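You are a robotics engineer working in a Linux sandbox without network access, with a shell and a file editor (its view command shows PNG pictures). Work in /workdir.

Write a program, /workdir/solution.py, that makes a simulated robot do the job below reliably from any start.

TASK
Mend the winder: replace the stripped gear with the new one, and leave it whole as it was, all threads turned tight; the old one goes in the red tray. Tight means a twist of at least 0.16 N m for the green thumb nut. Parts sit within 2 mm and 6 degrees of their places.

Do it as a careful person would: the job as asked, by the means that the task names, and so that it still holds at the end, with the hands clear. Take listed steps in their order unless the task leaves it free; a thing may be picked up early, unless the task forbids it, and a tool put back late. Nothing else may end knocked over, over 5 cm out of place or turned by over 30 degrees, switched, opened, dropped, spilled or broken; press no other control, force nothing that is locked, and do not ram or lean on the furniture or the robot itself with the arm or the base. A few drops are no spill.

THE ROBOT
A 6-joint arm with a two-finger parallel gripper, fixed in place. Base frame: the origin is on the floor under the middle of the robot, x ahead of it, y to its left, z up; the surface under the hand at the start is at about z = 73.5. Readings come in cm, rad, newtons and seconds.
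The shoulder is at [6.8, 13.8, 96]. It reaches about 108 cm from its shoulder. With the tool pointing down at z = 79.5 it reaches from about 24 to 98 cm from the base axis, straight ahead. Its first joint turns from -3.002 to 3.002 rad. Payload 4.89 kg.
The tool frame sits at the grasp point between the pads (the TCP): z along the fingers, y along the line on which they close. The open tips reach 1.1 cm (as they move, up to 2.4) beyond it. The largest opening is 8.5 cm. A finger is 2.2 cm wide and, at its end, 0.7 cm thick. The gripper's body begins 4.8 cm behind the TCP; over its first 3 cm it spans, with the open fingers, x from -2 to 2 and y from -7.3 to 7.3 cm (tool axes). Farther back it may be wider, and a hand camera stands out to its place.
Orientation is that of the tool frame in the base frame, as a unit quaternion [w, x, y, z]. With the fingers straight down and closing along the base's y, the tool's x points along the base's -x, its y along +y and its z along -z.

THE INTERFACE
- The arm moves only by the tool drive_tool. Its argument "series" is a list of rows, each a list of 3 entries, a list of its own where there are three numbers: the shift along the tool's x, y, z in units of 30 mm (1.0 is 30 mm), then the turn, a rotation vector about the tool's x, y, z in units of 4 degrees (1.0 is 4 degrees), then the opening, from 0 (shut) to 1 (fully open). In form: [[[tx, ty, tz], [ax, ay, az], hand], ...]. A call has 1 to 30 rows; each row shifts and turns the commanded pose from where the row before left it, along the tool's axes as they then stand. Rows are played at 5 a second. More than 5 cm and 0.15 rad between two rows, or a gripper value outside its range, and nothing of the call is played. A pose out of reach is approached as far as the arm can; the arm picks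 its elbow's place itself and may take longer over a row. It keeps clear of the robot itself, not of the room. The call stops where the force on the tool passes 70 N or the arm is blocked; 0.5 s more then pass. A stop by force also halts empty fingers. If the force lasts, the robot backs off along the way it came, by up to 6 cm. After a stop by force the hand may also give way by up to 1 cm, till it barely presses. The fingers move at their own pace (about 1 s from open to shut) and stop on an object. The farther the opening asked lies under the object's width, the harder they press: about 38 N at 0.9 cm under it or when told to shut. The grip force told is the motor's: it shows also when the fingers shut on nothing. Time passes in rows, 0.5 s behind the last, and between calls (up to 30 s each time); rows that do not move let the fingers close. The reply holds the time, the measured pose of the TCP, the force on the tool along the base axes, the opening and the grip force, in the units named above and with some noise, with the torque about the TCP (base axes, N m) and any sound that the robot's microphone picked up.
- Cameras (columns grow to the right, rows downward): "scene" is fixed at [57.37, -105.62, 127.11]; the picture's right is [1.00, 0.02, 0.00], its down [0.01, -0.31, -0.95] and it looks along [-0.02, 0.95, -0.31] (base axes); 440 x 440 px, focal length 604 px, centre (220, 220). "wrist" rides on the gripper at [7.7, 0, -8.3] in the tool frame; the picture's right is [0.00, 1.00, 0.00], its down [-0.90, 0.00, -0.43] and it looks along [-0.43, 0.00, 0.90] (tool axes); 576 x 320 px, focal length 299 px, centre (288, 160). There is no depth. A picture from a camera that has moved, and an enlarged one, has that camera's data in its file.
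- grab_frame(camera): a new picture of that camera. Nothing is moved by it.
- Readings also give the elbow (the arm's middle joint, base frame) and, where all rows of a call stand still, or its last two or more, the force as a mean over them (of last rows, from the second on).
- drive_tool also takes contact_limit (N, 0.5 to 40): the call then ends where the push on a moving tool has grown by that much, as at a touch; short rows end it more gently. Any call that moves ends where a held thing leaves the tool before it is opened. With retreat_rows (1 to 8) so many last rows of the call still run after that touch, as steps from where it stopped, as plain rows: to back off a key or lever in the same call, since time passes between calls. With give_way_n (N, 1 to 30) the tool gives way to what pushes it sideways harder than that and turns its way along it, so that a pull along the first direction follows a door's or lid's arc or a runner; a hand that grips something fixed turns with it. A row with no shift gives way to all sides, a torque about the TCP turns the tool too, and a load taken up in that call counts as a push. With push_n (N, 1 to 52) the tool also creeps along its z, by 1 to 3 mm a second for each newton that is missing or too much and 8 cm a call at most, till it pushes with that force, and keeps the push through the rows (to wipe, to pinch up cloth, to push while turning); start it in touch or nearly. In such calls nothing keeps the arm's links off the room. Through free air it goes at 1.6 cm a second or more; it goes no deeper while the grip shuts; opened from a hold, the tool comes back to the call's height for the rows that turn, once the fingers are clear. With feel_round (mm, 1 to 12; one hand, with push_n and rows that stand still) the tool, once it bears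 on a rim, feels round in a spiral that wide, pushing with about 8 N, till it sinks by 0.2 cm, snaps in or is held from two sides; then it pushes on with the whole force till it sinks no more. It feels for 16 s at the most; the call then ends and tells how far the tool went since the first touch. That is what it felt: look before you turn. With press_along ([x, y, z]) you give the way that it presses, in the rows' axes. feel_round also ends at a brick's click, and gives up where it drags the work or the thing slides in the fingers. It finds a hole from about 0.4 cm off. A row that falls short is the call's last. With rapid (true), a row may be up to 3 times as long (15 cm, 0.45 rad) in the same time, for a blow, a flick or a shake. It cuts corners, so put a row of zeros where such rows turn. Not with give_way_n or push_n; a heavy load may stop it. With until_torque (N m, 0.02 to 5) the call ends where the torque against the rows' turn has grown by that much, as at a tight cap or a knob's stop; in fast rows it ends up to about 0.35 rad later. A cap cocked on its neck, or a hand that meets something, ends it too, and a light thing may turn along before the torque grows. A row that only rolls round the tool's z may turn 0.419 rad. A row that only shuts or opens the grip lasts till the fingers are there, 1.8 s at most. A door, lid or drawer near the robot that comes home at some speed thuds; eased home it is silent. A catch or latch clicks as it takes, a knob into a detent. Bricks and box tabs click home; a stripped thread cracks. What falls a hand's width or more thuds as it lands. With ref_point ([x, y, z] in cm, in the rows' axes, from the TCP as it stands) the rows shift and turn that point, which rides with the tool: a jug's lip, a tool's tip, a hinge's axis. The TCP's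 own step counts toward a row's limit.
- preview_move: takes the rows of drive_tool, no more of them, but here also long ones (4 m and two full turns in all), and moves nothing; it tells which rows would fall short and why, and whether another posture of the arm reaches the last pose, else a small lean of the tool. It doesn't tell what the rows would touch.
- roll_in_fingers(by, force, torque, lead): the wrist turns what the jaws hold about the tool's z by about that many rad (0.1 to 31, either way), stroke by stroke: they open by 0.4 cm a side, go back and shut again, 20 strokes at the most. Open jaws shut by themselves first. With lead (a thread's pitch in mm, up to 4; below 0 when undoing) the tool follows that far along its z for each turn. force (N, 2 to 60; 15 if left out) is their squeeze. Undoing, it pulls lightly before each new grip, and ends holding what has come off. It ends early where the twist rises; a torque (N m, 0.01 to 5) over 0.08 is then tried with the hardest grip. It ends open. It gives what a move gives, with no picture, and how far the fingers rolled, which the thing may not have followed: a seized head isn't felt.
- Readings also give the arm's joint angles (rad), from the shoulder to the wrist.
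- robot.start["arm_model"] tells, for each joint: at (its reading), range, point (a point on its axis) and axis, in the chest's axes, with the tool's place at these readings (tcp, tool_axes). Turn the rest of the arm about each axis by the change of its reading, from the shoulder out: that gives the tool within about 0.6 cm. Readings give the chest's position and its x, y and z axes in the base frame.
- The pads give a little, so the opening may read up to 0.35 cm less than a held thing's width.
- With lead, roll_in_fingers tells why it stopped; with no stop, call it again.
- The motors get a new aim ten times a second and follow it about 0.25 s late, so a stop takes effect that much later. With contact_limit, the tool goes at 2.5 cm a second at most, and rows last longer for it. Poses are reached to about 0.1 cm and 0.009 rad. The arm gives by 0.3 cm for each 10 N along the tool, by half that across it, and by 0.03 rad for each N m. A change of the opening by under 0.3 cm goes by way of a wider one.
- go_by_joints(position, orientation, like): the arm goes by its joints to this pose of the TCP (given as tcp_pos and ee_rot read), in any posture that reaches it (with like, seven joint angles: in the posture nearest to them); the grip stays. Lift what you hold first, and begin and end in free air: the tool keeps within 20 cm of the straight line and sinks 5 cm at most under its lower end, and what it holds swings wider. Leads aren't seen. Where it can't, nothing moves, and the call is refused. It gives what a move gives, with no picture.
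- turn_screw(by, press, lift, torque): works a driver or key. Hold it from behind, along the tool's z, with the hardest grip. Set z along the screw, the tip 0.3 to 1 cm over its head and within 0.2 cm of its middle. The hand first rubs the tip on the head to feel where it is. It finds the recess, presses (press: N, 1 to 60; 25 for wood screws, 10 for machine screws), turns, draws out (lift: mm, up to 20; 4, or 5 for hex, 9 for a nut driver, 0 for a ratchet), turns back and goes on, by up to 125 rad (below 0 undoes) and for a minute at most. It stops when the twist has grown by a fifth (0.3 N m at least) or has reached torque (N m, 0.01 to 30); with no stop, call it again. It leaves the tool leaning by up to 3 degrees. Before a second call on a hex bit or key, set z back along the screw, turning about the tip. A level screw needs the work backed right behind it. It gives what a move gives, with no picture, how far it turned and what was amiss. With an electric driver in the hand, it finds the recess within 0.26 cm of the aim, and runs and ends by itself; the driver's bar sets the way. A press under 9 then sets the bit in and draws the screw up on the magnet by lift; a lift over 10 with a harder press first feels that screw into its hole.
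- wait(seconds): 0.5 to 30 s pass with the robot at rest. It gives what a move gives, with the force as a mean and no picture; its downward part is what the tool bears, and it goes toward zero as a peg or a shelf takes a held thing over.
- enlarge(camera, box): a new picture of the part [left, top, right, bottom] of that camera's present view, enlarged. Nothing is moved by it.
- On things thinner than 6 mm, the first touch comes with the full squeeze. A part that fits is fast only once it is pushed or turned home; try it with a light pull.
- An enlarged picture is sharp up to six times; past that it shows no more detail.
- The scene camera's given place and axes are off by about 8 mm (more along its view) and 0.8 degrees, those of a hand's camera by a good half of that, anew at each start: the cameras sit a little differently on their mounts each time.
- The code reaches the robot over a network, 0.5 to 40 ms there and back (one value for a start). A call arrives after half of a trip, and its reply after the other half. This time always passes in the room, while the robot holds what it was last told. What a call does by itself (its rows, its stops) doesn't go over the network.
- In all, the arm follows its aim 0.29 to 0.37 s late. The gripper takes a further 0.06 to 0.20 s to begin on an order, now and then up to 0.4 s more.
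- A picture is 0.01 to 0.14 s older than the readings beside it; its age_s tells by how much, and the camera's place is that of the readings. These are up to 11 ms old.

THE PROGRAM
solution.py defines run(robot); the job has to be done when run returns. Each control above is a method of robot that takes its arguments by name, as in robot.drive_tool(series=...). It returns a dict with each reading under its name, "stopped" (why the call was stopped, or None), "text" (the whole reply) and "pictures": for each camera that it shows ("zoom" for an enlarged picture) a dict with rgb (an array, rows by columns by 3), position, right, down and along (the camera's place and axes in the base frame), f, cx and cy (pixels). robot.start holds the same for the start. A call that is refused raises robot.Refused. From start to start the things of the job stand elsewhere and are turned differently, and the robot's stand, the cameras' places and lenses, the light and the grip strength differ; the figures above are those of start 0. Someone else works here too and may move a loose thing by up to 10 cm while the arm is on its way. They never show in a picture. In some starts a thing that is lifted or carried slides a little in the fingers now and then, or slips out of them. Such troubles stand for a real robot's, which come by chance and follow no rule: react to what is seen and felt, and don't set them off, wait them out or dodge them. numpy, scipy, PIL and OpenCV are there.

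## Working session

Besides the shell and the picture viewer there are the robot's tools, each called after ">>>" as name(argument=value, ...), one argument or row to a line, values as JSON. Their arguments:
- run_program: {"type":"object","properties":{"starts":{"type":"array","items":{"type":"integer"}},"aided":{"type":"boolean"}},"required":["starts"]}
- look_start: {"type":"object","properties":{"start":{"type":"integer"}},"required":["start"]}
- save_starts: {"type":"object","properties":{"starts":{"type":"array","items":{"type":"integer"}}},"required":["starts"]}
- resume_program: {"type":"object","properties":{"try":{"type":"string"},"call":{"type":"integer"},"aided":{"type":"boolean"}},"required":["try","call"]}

Start 0 reads:
clock: 0.0
tcp_pos: [47.99, 10.99, 111.43]
ee_rot: [0.0, 0.0, 1.0, 0.0]
wrist_force: [-0.4, -0.4, -0.2]
wrist_torque: [0.01, 0.0, 0.03]
opening: 8.52
finger_force: 0.0
joint angles: [-0.058, -0.185, 0.0, 1.812, 1.625, 1.571, -0.058]
elbow: [-2.03, 1.5, 137.83]
chest position: [0.0, 0.0, 96.0]
chest axes: [[1.0, 0.0, 0.0], [0.0, 1.0, 0.0], [0.0, 0.0, 1.0]]
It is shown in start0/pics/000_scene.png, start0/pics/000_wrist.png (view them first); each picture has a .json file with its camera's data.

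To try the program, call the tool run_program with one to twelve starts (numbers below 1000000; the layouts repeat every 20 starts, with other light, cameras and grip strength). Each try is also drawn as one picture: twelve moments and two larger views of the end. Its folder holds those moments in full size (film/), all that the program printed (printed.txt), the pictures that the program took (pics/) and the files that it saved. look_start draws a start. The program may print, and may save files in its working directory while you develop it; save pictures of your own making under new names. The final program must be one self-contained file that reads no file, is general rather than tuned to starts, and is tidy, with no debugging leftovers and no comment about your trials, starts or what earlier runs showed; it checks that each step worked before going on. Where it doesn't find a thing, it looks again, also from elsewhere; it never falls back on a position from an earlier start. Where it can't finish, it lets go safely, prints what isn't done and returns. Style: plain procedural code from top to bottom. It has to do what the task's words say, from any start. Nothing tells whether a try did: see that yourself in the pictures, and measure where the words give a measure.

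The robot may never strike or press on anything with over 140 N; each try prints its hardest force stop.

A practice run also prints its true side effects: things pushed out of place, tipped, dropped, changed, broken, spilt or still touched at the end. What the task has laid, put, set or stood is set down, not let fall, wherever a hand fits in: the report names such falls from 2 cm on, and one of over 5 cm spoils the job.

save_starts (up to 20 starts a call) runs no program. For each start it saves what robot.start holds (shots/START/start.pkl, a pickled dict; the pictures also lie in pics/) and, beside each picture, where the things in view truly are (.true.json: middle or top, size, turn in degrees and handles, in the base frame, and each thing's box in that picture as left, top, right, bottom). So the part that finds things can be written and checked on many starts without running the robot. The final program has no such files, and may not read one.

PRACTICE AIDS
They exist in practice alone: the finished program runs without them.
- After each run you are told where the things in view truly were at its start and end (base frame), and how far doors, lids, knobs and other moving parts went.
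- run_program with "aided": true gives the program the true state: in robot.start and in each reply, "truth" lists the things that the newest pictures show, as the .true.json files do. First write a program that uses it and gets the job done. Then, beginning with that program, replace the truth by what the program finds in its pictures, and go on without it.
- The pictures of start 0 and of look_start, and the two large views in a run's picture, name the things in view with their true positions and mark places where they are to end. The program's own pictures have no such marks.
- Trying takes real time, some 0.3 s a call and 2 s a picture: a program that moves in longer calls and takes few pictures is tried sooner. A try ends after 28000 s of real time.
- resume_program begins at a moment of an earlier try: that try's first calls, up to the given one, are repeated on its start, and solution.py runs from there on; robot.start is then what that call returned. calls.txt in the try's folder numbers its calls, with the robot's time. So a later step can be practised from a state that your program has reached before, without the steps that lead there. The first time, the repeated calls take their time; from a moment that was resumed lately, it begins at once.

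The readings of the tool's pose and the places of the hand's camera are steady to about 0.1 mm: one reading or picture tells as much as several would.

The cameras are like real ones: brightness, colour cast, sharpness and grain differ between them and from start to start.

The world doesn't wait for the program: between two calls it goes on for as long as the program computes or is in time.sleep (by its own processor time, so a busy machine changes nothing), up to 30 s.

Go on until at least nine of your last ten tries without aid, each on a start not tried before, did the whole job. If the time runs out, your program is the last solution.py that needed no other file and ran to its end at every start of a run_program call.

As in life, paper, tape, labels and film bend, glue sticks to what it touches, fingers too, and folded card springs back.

```bash
cd /workdir; ls -laR . | head -50; cat start0/pics/*.json
```

```text
.:
total 16
drwxr-xr-x  4 agent agent 4096 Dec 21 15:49 .
drwxr-xr-x 22 root  root  4096 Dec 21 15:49 ..
drwxr-xr-x  2 agent agent 4096 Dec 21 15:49 pics
drwxr-xr-x  3 agent agent 4096 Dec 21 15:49 start0

./pics:
total 8
drwxr-xr-x 2 agent agent 4096 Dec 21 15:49 .
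drwxr-xr-x 4 agent agent 4096 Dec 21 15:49 ..

./start0:
total 12
drwxr-xr-x 3 agent agent 4096 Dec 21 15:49 .
drwxr-xr-x 4 agent agent 4096 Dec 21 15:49 ..
drwxr-xr-x 2 agent agent 4096 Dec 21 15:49 pics

./start0/pics:
total 528
drwxr-xr-x 2 agent agent   4096 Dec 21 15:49 .
drwxr-xr-x 3 agent agent   4096 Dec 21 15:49 ..
-rw-r--r-- 1 agent agent    197 Jan  1  1970 000_scene.json
-rw-r--r-- 1 agent agent 244772 Jan  1  1970 000_scene.png
-rw-r--r-- 1 agent agent    192 Jan  1  1970 000_wrist.json
-rw-r--r-- 1 agent agent 274811 Jan  1  1970 000_wrist.png
{"position": [57.37, -105.62, 127.11], "right": [0.9998, 0.0179, 0.0], "down": [0.0056, -0.3107, -0.9505], "along": [-0.0171, 0.9503, -0.3108], "f": 604.4, "cx": 220.0, "cy": 220.0, "age_s": 0.037}{"position": [40.19, 10.99, 119.66], "right": [-0.0004, 1.0, -0.0002], "down": [0.9027, 0.0004, 0.4303], "along": [0.4303, -0.0, -0.9027], "f": 299.0, "cx": 288.0, "cy": 160.0, "age_s": 0.047}
```

View /workdir/start0/pics/000_scene.png

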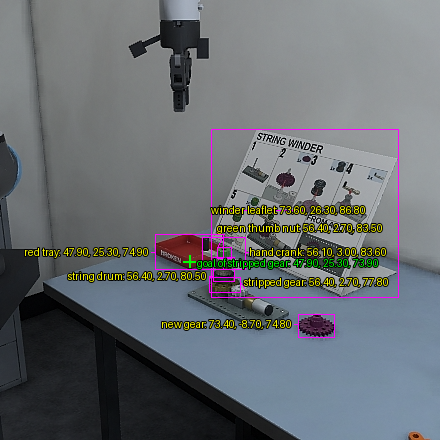

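View /workdir/start0/pics/000_wrist.png

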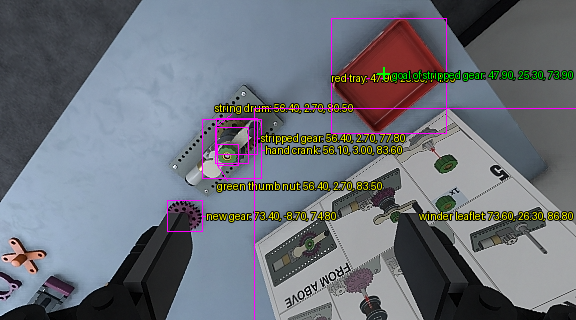

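>>> save_starts(
  starts=[0,1,2,3,4,5,6,7,8,9,10,11,12,13,14,15,16,17,18,19],
)

```text
shots/0: start.pkl, pics/000_scene.true.json, pics/000_wrist.true.json
shots/1: start.pkl, pics/000_scene.true.json, pics/000_wrist.true.json
shots/2: start.pkl, pics/000_scene.true.json, pics/000_wrist.true.json
shots/3: start.pkl, pics/000_scene.true.json, pics/000_wrist.true.json
shots/4: start.pkl, pics/000_scene.true.json, pics/000_wrist.true.json
shots/5: start.pkl, pics/000_scene.true.json, pics/000_wrist.true.json
shots/6: start.pkl, pics/000_scene.true.json, pics/000_wrist.true.json
shots/7: start.pkl, pics/000_scene.true.json, pics/000_wrist.true.json
shots/8: start.pkl, pics/000_scene.true.json, pics/000_wrist.true.json
shots/9: start.pkl, pics/000_scene.true.json, pics/000_wrist.true.json
shots/10: start.pkl, pics/000_scene.true.json, pics/000_wrist.true.json
shots/11: start.pkl, pics/000_scene.true.json, pics/000_wrist.true.json
shots/12: start.pkl, pics/000_scene.true.json, pics/000_wrist.true.json
shots/13: start.pkl, pics/000_scene.true.json, pics/000_wrist.true.json
shots/14: start.pkl, pics/000_scene.true.json, pics/000_wrist.true.json
shots/15: start.pkl, pics/000_scene.true.json, pics/000_wrist.true.json
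shots/16: start.pkl, pics/000_scene.true.json, pics/000_wrist.true.json
shots/17: start.pkl, pics/000_scene.true.json, pics/000_wrist.true.json
shots/18: start.pkl, pics/000_scene.true.json, pics/000_wrist.true.json
shots/19: start.pkl, pics/000_scene.true.json, pics/000_wrist.true.json
```

```bash
cd /workdir; ls -R shots/0; cat shots/0/pics/*.true.json; python3 -c "
import pickle
d=pickle.load(open('shots/0/start.pkl','rb'))
for k,v in d.items():
    if k!='pictures': print(k,':',v)
print({k:{a:(b.shape if a=='rgb' else b) for a,b in v.items()} for k,v in d['pictures'].items()})
"; nproc; free -g; python3 --version; pip list 2>/dev/null
```

```text
shots/0:
pics
start.pkl

shots/0/pics:
000_scene.json
000_scene.png
000_scene.true.json
000_wrist.json
000_wrist.png
000_wrist.true.json
{"time_s": 0.0, "things": [{"name": "new gear", "centre": [73.4, -8.7, 74.8], "size": [6.4, 6.4, 2.6], "yaw": -101.0, "tilt": 0, "foot_top_z": [73.5, 76.1], "box": [298, 314, 334, 337]}, {"name": "string drum", "centre": [56.4, 2.7, 80.5], "size": [4.2, 4.2, 4.0], "yaw": -45.0, "tilt": 0, "foot_top_z": [78.5, 82.5], "box": [213, 257, 234, 281]}, {"name": "hand crank", "centre": [56.1, 3.0, 83.6], "size": [11.2, 3.0, 3.4], "yaw": -45.0, "tilt": 0, "foot_top_z": [81.9, 85.3], "box": [202, 237, 245, 269]}, {"name": "green thumb nut", "centre": [56.4, 2.7, 83.5], "size": [2.6, 2.6, 1.5], "yaw": -45.0, "tilt": 0, "foot_top_z": [82.8, 84.3], "box": [217, 247, 231, 258]}, {"name": "stripped gear", "centre": [56.4, 2.7, 77.8], "size": [6.4, 6.4, 2.6], "yaw": -45.0, "tilt": 0, "foot_top_z": [76.5, 79.1], "box": [209, 277, 240, 292]}, {"name": "red tray", "top": [47.9, 25.3, 73.9], "size": [12.0, 10.0], "yaw": -45.0}, {"name": "red tray", "centre": [47.9, 25.3, 74.9], "size": [13.0, 11.0, 2.8], "yaw":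 -45.0, "tilt": 0, "foot_top_z": [73.5, 76.3], "box": [155, 234, 223, 269]}, {"name": "winder leaflet", "centre": [73.6, 26.3, 86.8], "size": [42.0, 19.3, 26.5], "yaw": -49.0, "tilt": 0, "foot_top_z": [73.5, 100.0], "box": [211, 129, 398, 297]}]}{"time_s": 0.0, "things": [{"name": "new gear", "centre": [73.4, -8.7, 74.8], "size": [6.4, 6.4, 2.6], "yaw": -101.0, "tilt": 0, "foot_top_z": [73.5, 76.1], "box": [167, 200, 202, 231]}, {"name": "string drum", "centre": [56.4, 2.7, 80.5], "size": [4.2, 4.2, 4.0], "yaw": -45.0, "tilt": 0, "foot_top_z": [78.5, 82.5], "box": [215, 127, 248, 163]}, {"name": "hand crank", "centre": [56.1, 3.0, 83.6], "size": [11.2, 3.0, 3.4], "yaw": -45.0, "tilt": 0, "foot_top_z": [81.9, 85.3], "box": [202, 119, 261, 178]}, {"name": "green thumb nut", "centre": [56.4, 2.7, 83.5], "size": [2.6, 2.6, 1.5], "yaw": -45.0, "tilt": 0, "foot_top_z": [82.8, 84.3], "box": [217, 144, 238, 165]}, {"name": "stripped gear", "centre": [56.4, 2.7, 77.8], "size": [6.4, 6.4, 2.6], "yaw": -45.0, "tilt": 0, "foot_top_z": [76.5, 79.1], "box": [216, 118, 257, 154]}, {"name": "red tray", "top": [47.9, 25.3, 73.9], "size": [12.0, 10.0], "yaw": -45.0}, {"name": "red tray", "centre": [47.9, 25.3, 74.9], "size": [13.0, 11.0, 2.8], "yaw": -45.0, "tilt": 0, "foot_top_z": [73.5, 76.3], "box": [331, 18, 446, 133]}, {"name": "winder leaflet", "centre": [73.6, 26.3, 86.8], "size": [42.0, 19.3, 26.5], "yaw": -49.0, "tilt": 0, "foot_top_z": [73.5, 100.0], "box": [254, 108, 576, 320]}]}stopped : None
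text : clock: 0.0
tcp_pos: [47.99, 10.99, 111.43]
ee_rot: [0.0, 0.0, 1.0, 0.0]
wrist_force: [-0.4, -0.4, -0.2]
wrist_torque: [0.01, 0.0, 0.03]
opening: 8.52
finger_force: 0.0
joint angles: [-0.058, -0.185, 0.0, 1.812, 1.625, 1.571, -0.058]
elbow: [-2.03, 1.5, 137.83]
chest position: [0.0, 0.0, 96.0]
chest axes: [[1.0, 0.0, 0.0], [0.0, 1.0, 0.0], [0.0, 0.0, 1.0]]
clock : 0.0
tcp_pos : [47.99, 10.99, 111.43]
ee_rot : [0.0, 0.0, 1.0, 0.0]
wrist_force : [-0.4, -0.4, -0.2]
wrist_torque : [0.01, 0.0, 0.03]
opening : 8.52
finger_force : 0.0
joint angles : [-0.058, -0.185, 0.0, 1.812, 1.625, 1.571, -0.058]
elbow : [-2.03, 1.5, 137.83]
chest position : [0.0, 0.0, 96.0]
chest axes : [[1.0, 0.0, 0.0], [0.0, 1.0, 0.0], [0.0, 0.0, 1.0]]
arm_model : {'at': [-0.05794, -0.18588, 0.0, 1.81148, 1.6256, 1.5708, -0.05777], 'range': [[-2.96706, 2.96706], [-1.65806, 1.95477], [0.0, 0.0], [0.03491, 2.86234], [-1.15192, 4.76475], [-2.96706, 2.96706], [-3.05433, 3.05433]], 'point': [[6.0, 0.0, 0.0], [6.8, 13.78, 0.0], [6.8, 13.78, 0.0], [-1.8, 1.15, 41.77], [37.28, -1.11, 39.62], [38.01, 11.57, 39.62], [47.99, 10.99, 29.62]], 'axis': [[0.0, 0.0, 1.0], [0.0579, 0.9983, 0.0], [0.0, 0.0, 0.0], [0.0579, 0.9983, 0.0], [-0.0579, -0.9983, 0.0], [-0.9983, 0.0579, 0.0], [0.0, 0.0, -1.0]], 'slides': [False, False, False, False, False, False, False], 'tcp': [47.99, 10.99, 15.42], 'tool_axes': [[-1.0, 0.0001, 0.0], [0.0001, 1.0, 0.0], [0.0, 0.0, -1.0]]}
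{'scene': {'position': array([  57.37, -105.62,  127.11]), 'right': array([0.9998, 0.0179, 0.    ]), 'down': array([ 0.0056, -0.3107, -0.9505]), 'along': array([-0.0171,  0.9503, -0.3108]), 'f': 604.4, 'cx': 220.0, 'cy': 220.0, 'age_s': 0.037, 'rgb': (440, 440, 3)}, 'wrist': {'position': array([ 40.19,  10.99, 119.66]), 'right': array([-4.e-04,  1.e+00, -2.e-04]), 'down': array([9.027e-01, 4.000e-04, 4.303e-01]), 'along': array([ 0.4303, -0.    , -0.9027]), 'f': 299.0, 'cx': 288.0, 'cy': 160.0, 'age_s': 0.047, 'rgb': (320, 576, 3)}}
2
               total        used        free      shared  buff/cache   available
Mem:               3           0           3           0           0           3
Swap:              0           0           0
Python 3.13.15
```

```bash
cd /workdir; mkdir -p v; python3 -c "
import pickle,json,numpy as np
from PIL import Image
import cv2, scipy
print(cv2.__version__, scipy.__version__, np.__version__)
S=[];W=[]
for s in range(20):
    d=pickle.load(open(f'shots/{s}/start.pkl','rb'))
    print(s,d['tcp_pos'],d['ee_rot'],d['chest position'],{k:(v['rgb'].shape,v['f'],v['position'].tolist()) for k,v in d['pictures'].items()})
    t={}
    for c in ['scene','wrist']:
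        for th in json.load(open(f'shots/{s}/pics/000_{c}.true.json'))['things']:
            if 'centre' in th: t[th['name']]=th
    for n,th in t.items(): print('    ',n,th['centre'],th['size'],th['yaw'],th['tilt'],th['foot_top_z'])
    S.append(cv2.resize(d['pictures']['scene']['rgb'],(440,440)));W.append(cv2.resize(d['pictures']['wrist']['rgb'],(576,320)))
for i in range(2):
    Image.fromarray(np.vstack([np.hstack(S[i*12+r*4:i*12+r*4+4]) for r in range(3 if i==0 else 2)])).save(f'v/scenes{i}.png')
W+= [W[0]*0]*4
for i in range(2):
    Image.fromarray(np.vstack([np.hstack(W[i*12+r*3:i*12+r*3+3]) for r in range(4)])).save(f'v/wrists{i}.png')
"
```

```text
4.12.0 1.16.1 2.3.5
0 [47.99, 10.99, 111.43] [0.0, 0.0, 1.0, 0.0] [0.0, 0.0, 96.0] {'scene': ((440, 440, 3), 604.4, [57.37, -105.62, 127.11]), 'wrist': ((320, 576, 3), 299.0, [40.19, 10.99, 119.66])}
     new gear [73.4, -8.7, 74.8] [6.4, 6.4, 2.6] -101.0 0 [73.5, 76.1]
     string drum [56.4, 2.7, 80.5] [4.2, 4.2, 4.0] -45.0 0 [78.5, 82.5]
     hand crank [56.1, 3.0, 83.6] [11.2, 3.0, 3.4] -45.0 0 [81.9, 85.3]
     green thumb nut [56.4, 2.7, 83.5] [2.6, 2.6, 1.5] -45.0 0 [82.8, 84.3]
     stripped gear [56.4, 2.7, 77.8] [6.4, 6.4, 2.6] -45.0 0 [76.5, 79.1]
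     red tray [47.9, 25.3, 74.9] [13.0, 11.0, 2.8] -45.0 0 [73.5, 76.3]
     winder leaflet [73.6, 26.3, 86.8] [42.0, 19.3, 26.5] -49.0 0 [73.5, 100.0]
1 [29.29, -33.25, 107.28] [0.0, 0.0, 1.0, 0.0] [0.01, -0.0, 95.99] {'scene': ((440, 440, 3), 407.8, [92.43, -87.69, 127.46]), 'wrist': ((320, 576, 3), 299.0, [21.58, -33.38, 115.51])}
     new gear [84.7, -22.8, 74.8] [6.4, 6.4, 2.6] -139.0 0 [73.5, 76.1]
     string drum [70.6, -11.5, 80.5] [4.2, 4.2, 4.0] -45.0 0 [78.5, 82.5]
     hand crank [70.3, -11.2, 83.6] [11.2, 3.0, 3.4] -45.0 0 [81.9, 85.3]
     green thumb nut [70.6, -11.5, 83.5] [2.6, 2.6, 1.5] -45.0 0 [82.8, 84.3]
     stripped gear [70.6, -11.5, 77.8] [6.4, 6.4, 2.6] -45.0 0 [76.5, 79.1]
2 [43.28, 29.28, 107.26] [-0.001, 0.0, 1.0, 0.0] [-0.01, 0.01, 96.0] {'scene': ((440, 440, 3), 496.9, [118.07, -75.5, 121.47]), 'wrist': ((320, 576, 3), 299.0, [35.52, 29.32, 115.49])}
     new gear [100.6, -29.9, 74.8] [6.4, 6.4, 2.6] 46.0 0 [73.5, 76.1]
     string drum [81.2, -0.8, 80.5] [4.2, 4.2, 4.0] -45.0 0 [78.5, 82.5]
     hand crank [80.9, -0.6, 83.6] [11.2, 3.0, 3.4] -45.0 0 [81.9, 85.3]
     green thumb nut [81.2, -0.8, 83.5] [2.6, 2.6, 1.5] -45.0 0 [82.8, 84.3]
     stripped gear [81.2, -0.8, 77.8] [6.4, 6.4, 2.6] -45.0 0 [76.5, 79.1]
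     red tray [72.7, 21.8, 74.9] [13.0, 11.0, 2.8] -45.0 0 [73.5, 76.3]
3 [60.79, 12.35, 108.1] [0.0, 0.0, 1.0, 0.0] [0.0, -0.01, 96.0] {'scene': ((440, 440, 3), 509.9, [78.01, -83.25, 112.26]), 'wrist': ((320, 576, 3), 299.0, [53.0, 12.37, 116.36])}
     new gear [85.4, -18.8, 74.8] [6.4, 6.4, 2.6] 178.0 0 [73.5, 76.1]
     string drum [63.5, -4.4, 80.5] [4.2, 4.2, 4.0] -45.0 0 [78.5, 82.5]
     hand crank [63.2, -4.1, 83.6] [11.2, 3.0, 3.4] -45.0 0 [81.9, 85.3]
     green thumb nut [63.5, -4.4, 83.5] [2.6, 2.6, 1.5] -45.0 0 [82.8, 84.3]
     stripped gear [63.5, -4.4, 77.8] [6.4, 6.4, 2.6] -45.0 0 [76.5, 79.1]
     winder leaflet [81.8, 18.7, 86.8] [42.0, 19.3, 26.5] -50.0 0 [73.5, 100.0]
     red tray [55.0, 18.2, 74.9] [13.0, 11.0, 2.8] -45.0 0 [73.5, 76.3]
4 [59.74, 4.53, 105.25] [0.0, 0.0, 1.0, 0.0] [-0.0, -0.01, 96.02] {'scene': ((440, 440, 3), 521.3, [50.68, -78.4, 109.2]), 'wrist': ((320, 576, 3), 299.0, [51.97, 4.64, 113.49])}
     new gear [83.5, 1.4, 74.8] [6.4, 6.4, 2.6] -48.0 0 [73.5, 76.1]
     string drum [56.4, 2.7, 80.5] [4.2, 4.2, 4.0] -45.0 0 [78.5, 82.5]
     hand crank [56.1, 3.0, 83.6] [11.2, 3.0, 3.4] -45.0 0 [81.9, 85.3]
     green thumb nut [56.4, 2.7, 83.5] [2.6, 2.6, 1.5] -45.0 0 [82.8, 84.3]
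     stripped gear [56.4, 2.7, 77.8] [6.4, 6.4, 2.6] -45.0 0 [76.5, 79.1]
     winder leaflet [72.6, 28.4, 86.8] [42.0, 19.3, 26.5] -46.0 0 [73.5, 100.0]
     red tray [47.9, 25.3, 74.9] [13.0, 11.0, 2.8] -45.0 0 [73.5, 76.3]
5 [54.23, 14.12, 109.92] [0.0, 0.0, 1.0, 0.0] [0.02, 0.01, 96.0] {'scene': ((440, 440, 3), 561.8, [77.04, -87.47, 115.08]), 'wrist': ((320, 576, 3), 299.0, [46.63, 14.12, 118.17])}
     new gear [74.2, -27.6, 74.8] [6.4, 6.4, 2.6] -92.0 0 [73.5, 76.1]
     string drum [63.5, -4.4, 80.5] [4.2, 4.2, 4.0] -45.0 0 [78.5, 82.5]
     hand crank [63.2, -4.1, 83.6] [11.2, 3.0, 3.4] -45.0 0 [81.9, 85.3]
     green thumb nut [63.5, -4.4, 83.5] [2.6, 2.6, 1.5] -45.0 0 [82.8, 84.3]
     stripped gear [63.5, -4.4, 77.8] [6.4, 6.4, 2.6] -45.0 0 [76.5, 79.1]
     red tray [55.0, 18.2, 74.9] [13.0, 11.0, 2.8] -45.0 0 [73.5, 76.3]
     winder leaflet [84.6, 2.8, 86.8] [42.0, 19.3, 26.5] -35.0 0 [73.5, 100.0]
6 [50.98, 37.12, 108.98] [0.0, 0.0, 1.0, 0.0] [0.0, 0.0, 96.0] {'scene': ((440, 440, 3), 561.1, [53.45, -75.92, 114.25]), 'wrist': ((320, 576, 3), 299.0, [43.31, 37.23, 117.22])}
     new gear [65.8, -6.1, 74.8] [6.4, 6.4, 2.6] -28.0 0 [73.5, 76.1]
     string drum [67.0, 6.2, 80.5] [4.2, 4.2, 4.0] -45.0 0 [78.5, 82.5]
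     hand crank [66.8, 6.5, 83.6] [11.2, 3.0, 3.4] -45.0 0 [81.9, 85.3]
     green thumb nut [67.0, 6.2, 83.5] [2.6, 2.6, 1.5] -45.0 0 [82.8, 84.3]
     stripped gear [67.0, 6.2, 77.8] [6.4, 6.4, 2.6] -45.0 0 [76.5, 79.1]
     red tray [58.5, 28.8, 74.9] [13.0, 11.0, 2.8] -45.0 0 [73.5, 76.3]
7 [55.47, 7.98, 106.19] [0.0, 0.0, 1.0, 0.0] [-0.01, 0.0, 96.02] {'scene': ((440, 440, 3), 451.2, [105.53, -67.42, 107.2]), 'wrist': ((320, 576, 3), 299.0, [47.79, 8.09, 114.45])}
     new gear [78.5, -15.0, 74.8] [6.4, 6.4, 2.6] -9.0 0 [73.5, 76.1]
     string drum [67.0, -0.8, 80.5] [4.2, 4.2, 4.0] -45.0 0 [78.5, 82.5]
     hand crank [66.8, -0.6, 83.6] [11.2, 3.0, 3.4] -45.0 0 [81.9, 85.3]
     green thumb nut [67.0, -0.8, 83.5] [2.6, 2.6, 1.5] -45.0 0 [82.8, 84.3]
     stripped gear [67.0, -0.8, 77.8] [6.4, 6.4, 2.6] -45.0 0 [76.5, 79.1]
     red tray [58.5, 21.8, 74.9] [13.0, 11.0, 2.8] -45.0 0 [73.5, 76.3]
     winder leaflet [90.9, 18.5, 86.8] [42.0, 19.3, 26.5] -42.0 0 [73.5, 100.0]
8 [42.21, -11.54, 108.22] [0.0, 0.0, 1.0, 0.0] [0.02, 0.0, 96.01] {'scene': ((440, 440, 3), 520.7, [102.13, -86.14, 121.1]), 'wrist': ((320, 576, 3), 299.0, [34.64, -11.46, 116.45])}
     new gear [99.4, -29.1, 74.8] [6.4, 6.4, 2.6] 117.0 0 [73.5, 76.1]
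     string drum [70.6, -4.4, 80.5] [4.2, 4.2, 4.0] -45.0 0 [78.5, 82.5]
     hand crank [70.3, -4.1, 83.6] [11.2, 3.0, 3.4] -45.0 0 [81.9, 85.3]
     green thumb nut [70.6, -4.4, 83.5] [2.6, 2.6, 1.5] -45.0 0 [82.8, 84.3]
     stripped gear [70.6, -4.4, 77.8] [6.4, 6.4, 2.6] -45.0 0 [76.5, 79.1]
9 [52.31, 26.38, 103.68] [0.0, 0.0, 1.0, 0.0] [0.01, 0.01, 95.98] {'scene': ((440, 440, 3), 395.4, [100.45, -68.33, 109.49]), 'wrist': ((320, 576, 3), 299.0, [44.75, 26.33, 111.91])}
     new gear [61.9, -22.4, 74.8] [6.4, 6.4, 2.6] -63.0 0 [73.5, 76.1]
     string drum [60.0, -0.8, 80.5] [4.2, 4.2, 4.0] -45.0 0 [78.5, 82.5]
     hand crank [59.7, -0.6, 83.6] [11.2, 3.0, 3.4] -45.0 0 [81.9, 85.3]
     green thumb nut [60.0, -0.8, 83.5] [2.6, 2.6, 1.5] -45.0 0 [82.8, 84.3]
     stripped gear [60.0, -0.8, 77.8] [6.4, 6.4, 2.6] -45.0 0 [76.5, 79.1]
     red tray [51.5, 21.8, 74.9] [13.0, 11.0, 2.8] -45.0 0 [73.5, 76.3]
     winder leaflet [80.0, 17.5, 86.8] [42.0, 19.3, 26.5] -45.0 0 [73.5, 100.0]
10 [56.39, 6.76, 106.47] [0.0, 0.0, 1.0, 0.0] [0.0, 0.0, 96.01] {'scene': ((440, 440, 3), 502.1, [103.16, -67.18, 116.61]), 'wrist': ((320, 576, 3), 299.0, [48.75, 6.69, 114.69])}
     new gear [93.8, 1.5, 74.8] [6.4, 6.4, 2.6] -119.0 0 [73.5, 76.1]
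     string drum [81.2, -0.8, 80.5] [4.2, 4.2, 4.0] -45.0 0 [78.5, 82.5]
     hand crank [80.9, -0.6, 83.6] [11.2, 3.0, 3.4] -45.0 0 [81.9, 85.3]
     green thumb nut [81.2, -0.8, 83.5] [2.6, 2.6, 1.5] -45.0 0 [82.8, 84.3]
     stripped gear [81.2, -0.8, 77.8] [6.4, 6.4, 2.6] -45.0 0 [76.5, 79.1]
     red tray [72.7, 21.8, 74.9] [13.0, 11.0, 2.8] -45.0 0 [73.5, 76.3]
11 [55.39, 19.83, 103.89] [0.0, 0.0, 1.0, 0.0] [0.01, -0.01, 96.0] {'scene': ((440, 440, 3), 423.3, [-9.85, -9.41, 120.63]), 'wrist': ((320, 576, 3), 299.0, [47.72, 19.91, 112.14])}
     new gear [86.4, -24.0, 74.8] [6.4, 6.4, 2.6] -70.0 0 [73.5, 76.1]
     string drum [67.0, -7.9, 80.5] [4.2, 4.2, 4.0] -45.0 0 [78.5, 82.5]
     hand crank [66.8, -7.6, 83.6] [11.2, 3.0, 3.4] -45.0 0 [81.9, 85.3]
     green thumb nut [67.0, -7.9, 83.5] [2.6, 2.6, 1.5] -45.0 0 [82.8, 84.3]
     stripped gear [67.0, -7.9, 77.8] [6.4, 6.4, 2.6] -45.0 0 [76.5, 79.1]
     red tray [58.5, 14.7, 74.9] [13.0, 11.0, 2.8] -45.0 0 [73.5, 76.3]
     winder leaflet [89.1, 10.2, 86.8] [42.0, 19.3, 26.5] -43.0 0 [73.5, 100.0]
12 [40.19, 16.57, 112.14] [0.001, 0.0, 1.0, 0.0] [-0.01, 0.0, 95.99] {'scene': ((440, 440, 3), 604.4, [29.46, -103.04, 136.39]), 'wrist': ((320, 576, 3), 299.0, [32.53, 16.72, 120.36])}
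     new gear [75.9, -16.1, 74.8] [6.4, 6.4, 2.6] -82.0 0 [73.5, 76.1]
     string drum [67.0, -0.8, 80.5] [4.2, 4.2, 4.0] -45.0 0 [78.5, 82.5]
     hand crank [66.8, -0.6, 83.6] [11.2, 3.0, 3.4] -45.0 0 [81.9, 85.3]
     green thumb nut [67.0, -0.8, 83.5] [2.6, 2.6, 1.5] -45.0 0 [82.8, 84.3]
     stripped gear [67.0, -0.8, 77.8] [6.4, 6.4, 2.6] -45.0 0 [76.5, 79.1]
     red tray [58.5, 21.8, 74.9] [13.0, 11.0, 2.8] -45.0 0 [73.5, 76.3]
13 [53.0, -30.34, 106.18] [0.0, 0.0, 1.0, 0.0] [-0.01, 0.02, 95.99] {'scene': ((440, 440, 3), 541.9, [61.5, -89.4, 114.82]), 'wrist': ((320, 576, 3), 299.0, [45.2, -30.31, 114.41])}
     new gear [64.1, -23.7, 74.8] [6.4, 6.4, 2.6] 162.0 0 [73.5, 76.1]
     string drum [63.5, -4.4, 80.5] [4.2, 4.2, 4.0] -45.0 0 [78.5, 82.5]
     hand crank [63.2, -4.1, 83.6] [11.2, 3.0, 3.4] -45.0 0 [81.9, 85.3]
     green thumb nut [63.5, -4.4, 83.5] [2.6, 2.6, 1.5] -45.0 0 [82.8, 84.3]
     stripped gear [63.5, -4.4, 77.8] [6.4, 6.4, 2.6] -45.0 0 [76.5, 79.1]
14 [55.86, -32.5, 102.34] [0.0, 0.0, 1.0, 0.0] [-0.01, 0.01, 95.99] {'scene': ((440, 440, 3), 508.2, [81.28, -66.43, 126.8]), 'wrist': ((320, 576, 3), 299.0, [48.23, -32.48, 110.58])}
     new gear [77.1, -2.4, 74.8] [6.4, 6.4, 2.6] 93.0 0 [73.5, 76.1]
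     string drum [63.5, 9.8, 80.5] [4.2, 4.2, 4.0] -45.0 0 [78.5, 82.5]
     hand crank [63.2, 10.0, 83.6] [11.2, 3.0, 3.4] -45.0 0 [81.9, 85.3]
     green thumb nut [63.5, 9.8, 83.5] [2.6, 2.6, 1.5] -45.0 0 [82.8, 84.3]
     stripped gear [63.5, 9.8, 77.8] [6.4, 6.4, 2.6] -45.0 0 [76.5, 79.1]
     rack cross [90.4, -35.5, 74.7] [7.0, 7.0, 2.4] -37.0 0 [73.5, 75.9]
15 [40.83, -36.58, 109.43] [0.0, 0.0, 1.0, 0.0] [-0.0, 0.0, 95.99] {'scene': ((440, 440, 3), 379.8, [-9.79, 36.27, 118.42]), 'wrist': ((320, 576, 3), 299.0, [33.21, -36.52, 117.68])}
     new gear [85.2, -19.2, 74.8] [6.4, 6.4, 2.6] -61.0 0 [73.5, 76.1]
     string drum [70.6, 2.7, 80.5] [4.2, 4.2, 4.0] -45.0 0 [78.5, 82.5]
     hand crank [70.3, 3.0, 83.6] [11.2, 3.0, 3.4] -45.0 0 [81.9, 85.3]
     green thumb nut [70.6, 2.7, 83.5] [2.6, 2.6, 1.5] -45.0 0 [82.8, 84.3]
     stripped gear [70.6, 2.7, 77.8] [6.4, 6.4, 2.6] -45.0 0 [76.5, 79.1]
16 [45.98, 29.8, 111.8] [0.0, 0.0, 1.0, 0.0] [-0.0, -0.0, 95.98] {'scene': ((440, 440, 3), 524.3, [87.82, -88.43, 113.99]), 'wrist': ((320, 576, 3), 299.0, [38.23, 29.94, 120.02])}
     new gear [89.2, -27.2, 74.8] [6.4, 6.4, 2.6] -16.0 0 [73.5, 76.1]
     string drum [74.1, -7.9, 80.5] [4.2, 4.2, 4.0] -45.0 0 [78.5, 82.5]
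     hand crank [73.8, -7.6, 83.6] [11.2, 3.0, 3.4] -45.0 0 [81.9, 85.3]
     green thumb nut [74.1, -7.9, 83.5] [2.6, 2.6, 1.5] -45.0 0 [82.8, 84.3]
     stripped gear [74.1, -7.9, 77.8] [6.4, 6.4, 2.6] -45.0 0 [76.5, 79.1]
17 [39.89, 35.66, 104.26] [0.0, 0.0, 1.0, 0.0] [-0.0, -0.0, 96.0] {'scene': ((440, 440, 3), 549.4, [73.49, -74.85, 121.56]), 'wrist': ((320, 576, 3), 299.0, [32.07, 35.75, 112.5])}
     new gear [85.5, -16.5, 74.8] [6.4, 6.4, 2.6] -8.0 0 [73.5, 76.1]
     string drum [63.5, 9.8, 80.5] [4.2, 4.2, 4.0] -45.0 0 [78.5, 82.5]
     hand crank [63.2, 10.0, 83.6] [11.2, 3.0, 3.4] -45.0 0 [81.9, 85.3]
     green thumb nut [63.5, 9.8, 83.5] [2.6, 2.6, 1.5] -45.0 0 [82.8, 84.3]
     stripped gear [63.5, 9.8, 77.8] [6.4, 6.4, 2.6] -45.0 0 [76.5, 79.1]
     red tray [55.0, 32.4, 74.9] [13.0, 11.0, 2.8] -45.0 0 [73.5, 76.3]
18 [42.87, 21.81, 110.83] [0.001, 0.0, 1.0, 0.0] [-0.0, 0.01, 95.99] {'scene': ((440, 440, 3), 562.8, [54.11, -72.88, 123.47]), 'wrist': ((320, 576, 3), 299.0, [35.11, 21.75, 119.06])}
     new gear [78.2, -4.0, 74.8] [6.4, 6.4, 2.6] -73.0 0 [73.5, 76.1]
     string drum [60.0, -0.8, 80.5] [4.2, 4.2, 4.0] -45.0 0 [78.5, 82.5]
     hand crank [59.7, -0.6, 83.6] [11.2, 3.0, 3.4] -45.0 0 [81.9, 85.3]
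     green thumb nut [60.0, -0.8, 83.5] [2.6, 2.6, 1.5] -45.0 0 [82.8, 84.3]
     stripped gear [60.0, -0.8, 77.8] [6.4, 6.4, 2.6] -45.0 0 [76.5, 79.1]
     red tray [51.5, 21.8, 74.9] [13.0, 11.0, 2.8] -45.0 0 [73.5, 76.3]
     winder leaflet [77.4, 22.2, 86.8] [42.0, 19.3, 26.5] -46.0 0 [73.5, 100.0]
19 [47.36, -29.33, 105.05] [0.0, 0.0, 1.0, 0.0] [0.0, -0.0, 96.0] {'scene': ((440, 440, 3), 522.0, [110.76, -81.53, 120.95]), 'wrist': ((320, 576, 3), 299.0, [39.57, -29.39, 113.28])}
     new gear [89.6, -31.5, 74.8] [6.4, 6.4, 2.6] 1.0 0 [73.5, 76.1]
     string drum [67.0, -0.8, 80.5] [4.2, 4.2, 4.0] -45.0 0 [78.5, 82.5]
     hand crank [66.8, -0.6, 83.6] [11.2, 3.0, 3.4] -45.0 0 [81.9, 85.3]
     green thumb nut [67.0, -0.8, 83.5] [2.6, 2.6, 1.5] -45.0 0 [82.8, 84.3]
     stripped gear [67.0, -0.8, 77.8] [6.4, 6.4, 2.6] -45.0 0 [76.5, 79.1]
```

View /workdir/v/scenes0.png

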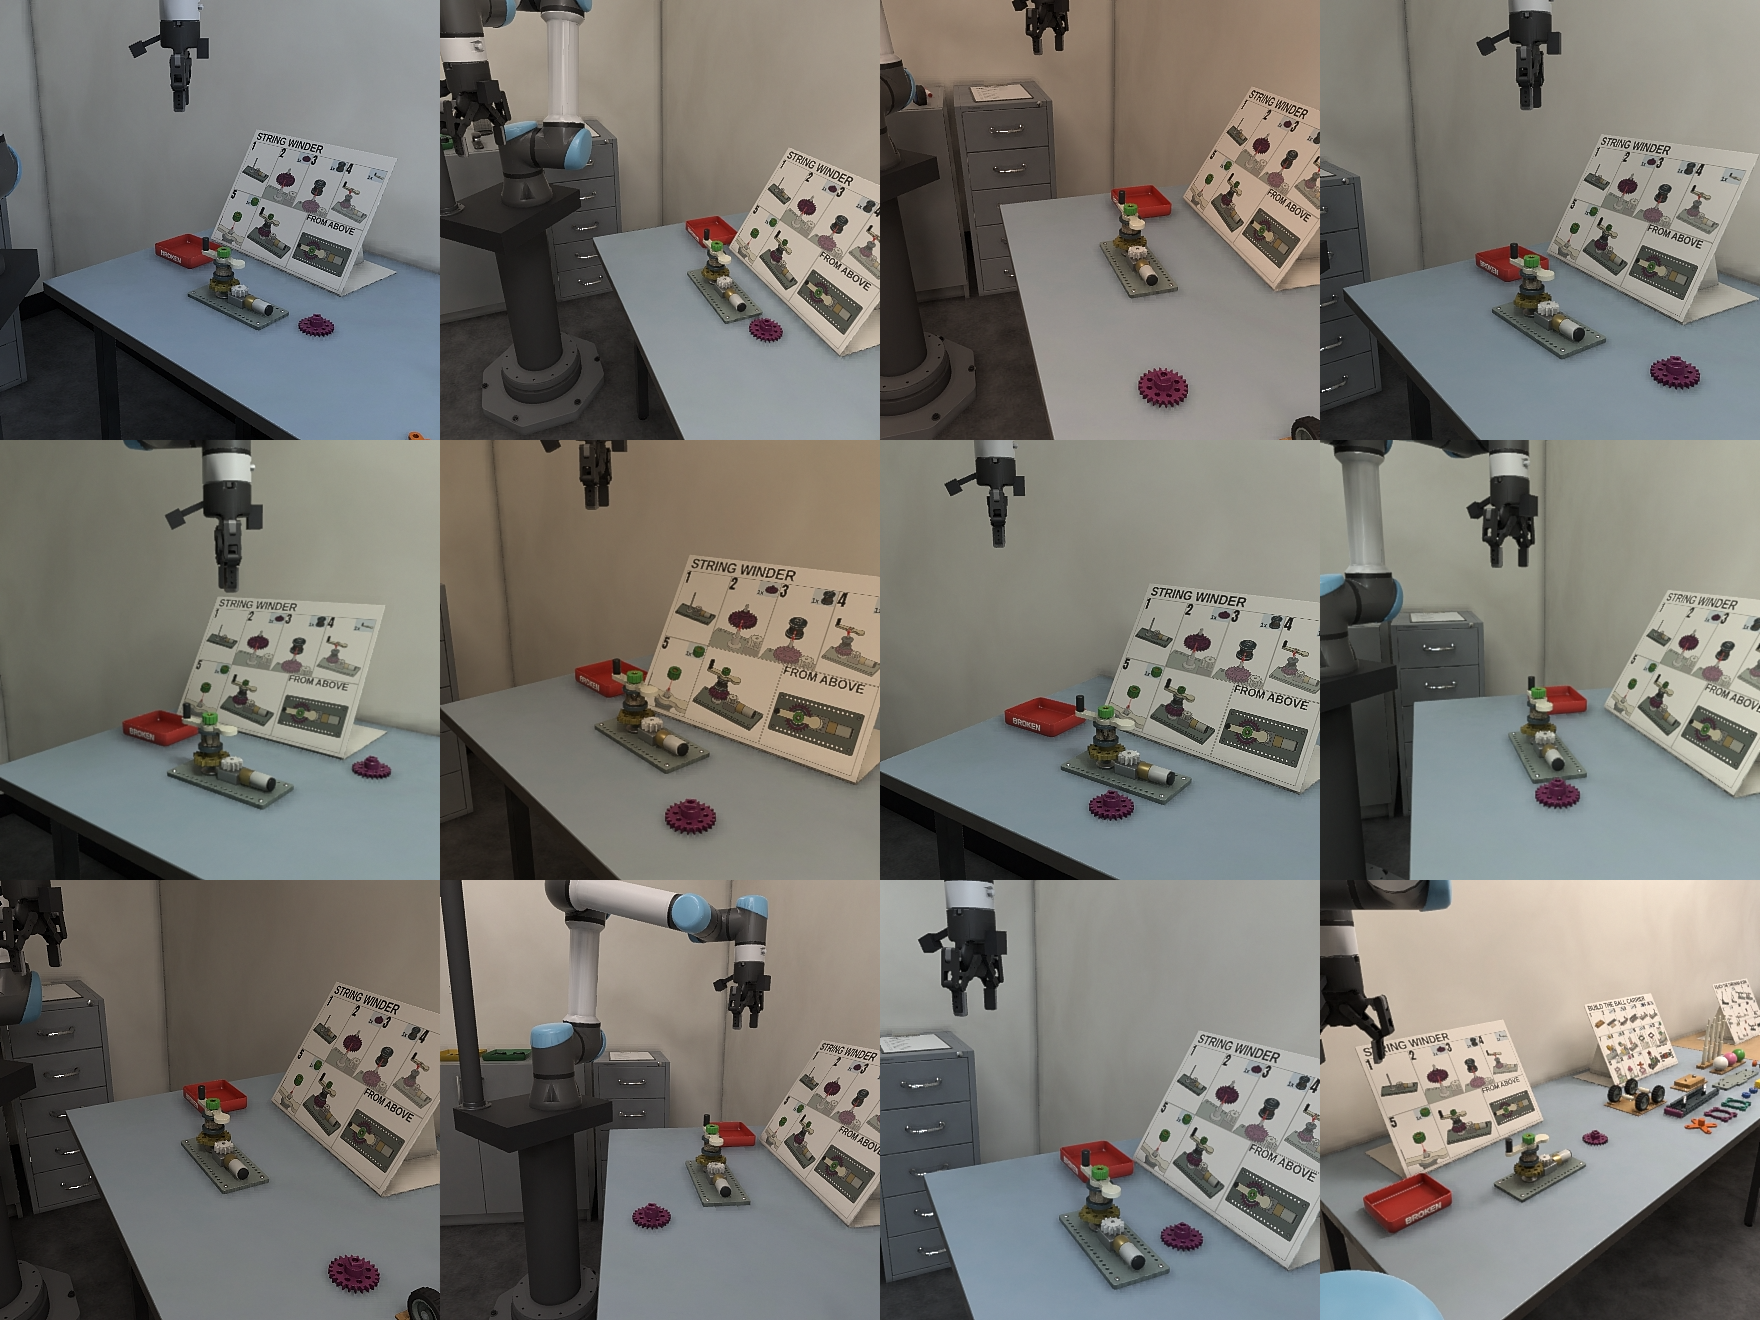

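View /workdir/v/scenes1.png

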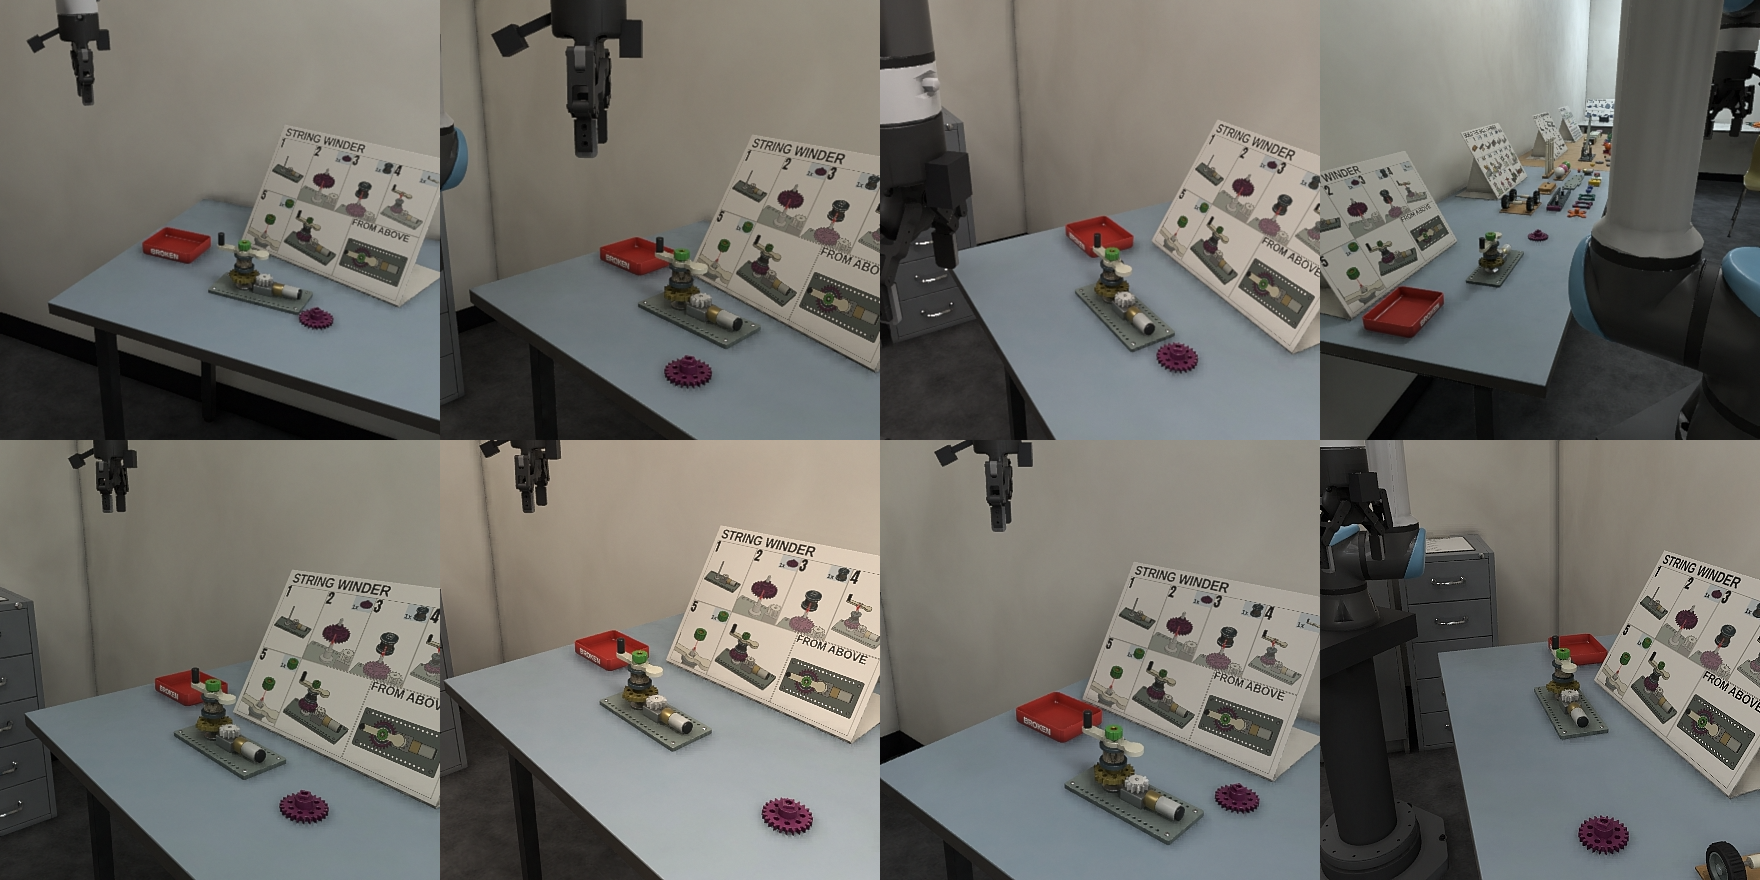

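View /workdir/v/wrists0.png

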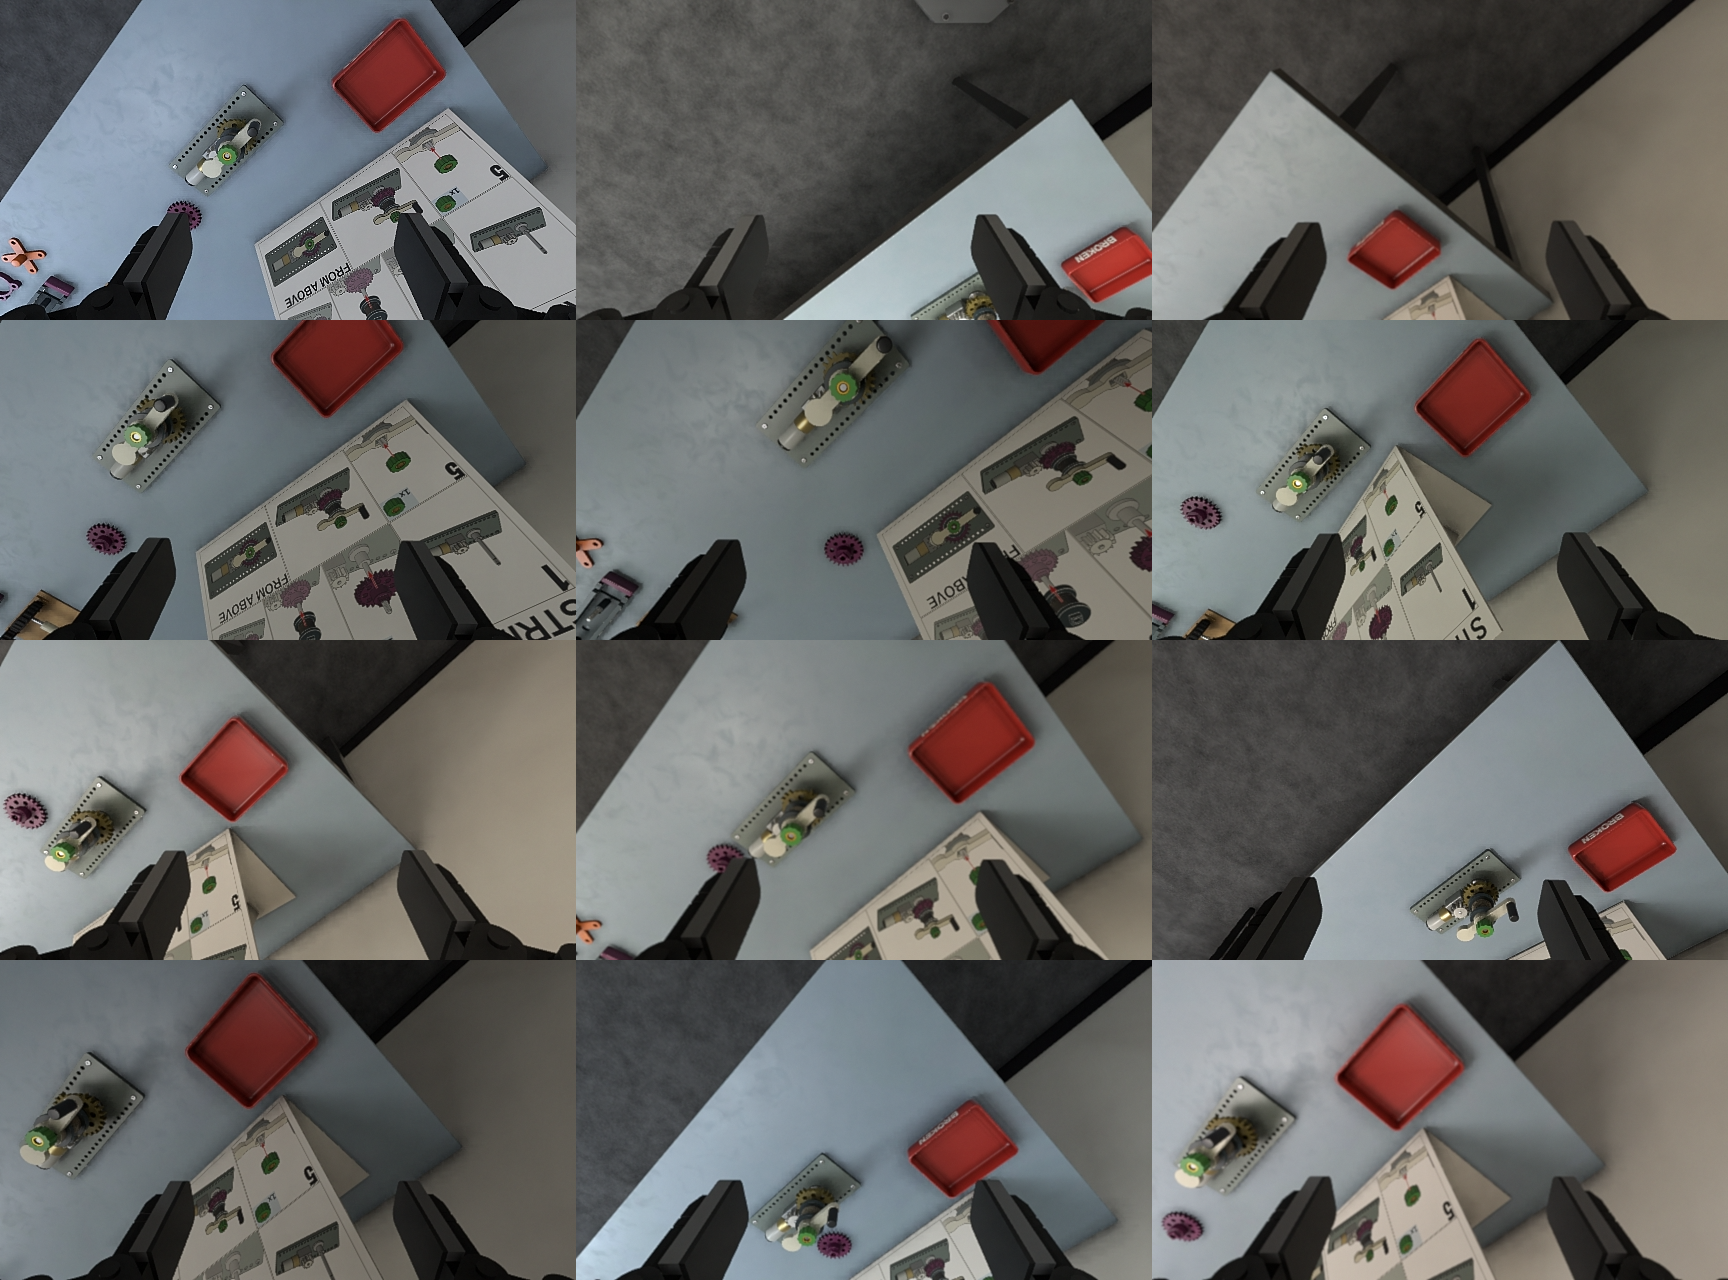

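```bash
cd /workdir; cat > lib.py <<'EOF'
import numpy as np, pickle
from scipy.spatial.transform import Rotation as Rot
from PIL import Image

def rot_of(r):
    w,x,y,z=r['ee_rot']
    return Rot.from_quat([x,y,z,w]).as_matrix()
def down(yaw_deg):
    return Rot.from_euler('z',yaw_deg,degrees=True).as_matrix()@np.diag([-1.,1.,-1.])
class S: pass
def rows_to(p0,R0,p1,R1,hand,step=3.0,astep=0.14):
    rv=Rot.from_matrix(R0.T@R1).as_rotvec()
    n=int(max(1,np.ceil(np.linalg.norm(p1-p0)/step),np.ceil(np.linalg.norm(rv)/astep)))
    rows=[];R=R0
    for i in range(n):
        rows.append([(R.T@(p1-p0)/n/3).tolist(),(np.degrees(rv)/n/4).tolist(),float(hand)])
        R=R@Rot.from_rotvec(rv/n).as_matrix()
    return rows
def move(robot,p,R,hand,step=3.0,**kw):
    r=S.last
    rows=rows_to(np.array(r['tcp_pos']),rot_of(r),np.array(p,float),R,hand,step)
    for i in range(0,len(rows),30):
        r=robot.drive_tool(series=rows[i:i+30],**kw)
    S.last=r
    print('move',np.round(p,2),'->',r['tcp_pos'],r['ee_rot'],r['stopped'],r['wrist_force'],r['opening'],list(r.get('pictures',{})))
    return r
def truth(r):
    return {t['name']:t for t in r['truth'] if 'centre' in t}
def save(name,pic):
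    pickle.dump(pic,open(name+'.pkl','wb')); Image.fromarray(pic['rgb']).save(name+'.png')
EOF
cat lib.py > solution.py; cat >> solution.py <<'EOF'

def run(robot):
    S.last=robot.start
    print(robot.start['truth'])
    r=robot.enlarge(camera='scene',box=[211,129,398,297]); print(r['text']); print({k:v for k,v in r['pictures']['zoom'].items() if k!='rgb'}, r['pictures']['zoom']['rgb'].shape)
    r=robot.enlarge(camera='scene',box=[185,230,285,330])
    r=robot.enlarge(camera='scene',box=[285,295,345,355])
    c=np.array([56.4,2.7,0])
    r=move(robot,c+[0,0,90],down(45),1); print(r['text'])
    r=robot.grab_frame(camera='wrist'); print(r['text'])
    r=robot.enlarge(camera='wrist',box=[208,60,368,220]);print({k:v for k,v in r['pictures']['zoom'].items() if k!='rgb'}, r['pictures']['zoom']['rgb'].shape)
    g=np.array([73.4,-8.7,0])
    r=move(robot,g+[0,0,90],down(45),1)
    r=move(robot,g+[0,0,80],down(45),1)
    r=robot.grab_frame(camera='wrist')
    r=robot.enlarge(camera='wrist',box=[208,60,368,220])
    r=move(robot,c+[0,0,100],down(45),1)
    R=down(45)@Rot.from_euler('y',-35,degrees=True).as_matrix()
    r=move(robot,c+[0,0,103],R,1)
    r=robot.grab_frame(camera='wrist')
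    r=robot.enlarge(camera='wrist',box=[0,0,300,200])
    r=robot.enlarge(camera='wrist',box=[276,0,576,200])
EOF
```

```text
(no output)
```

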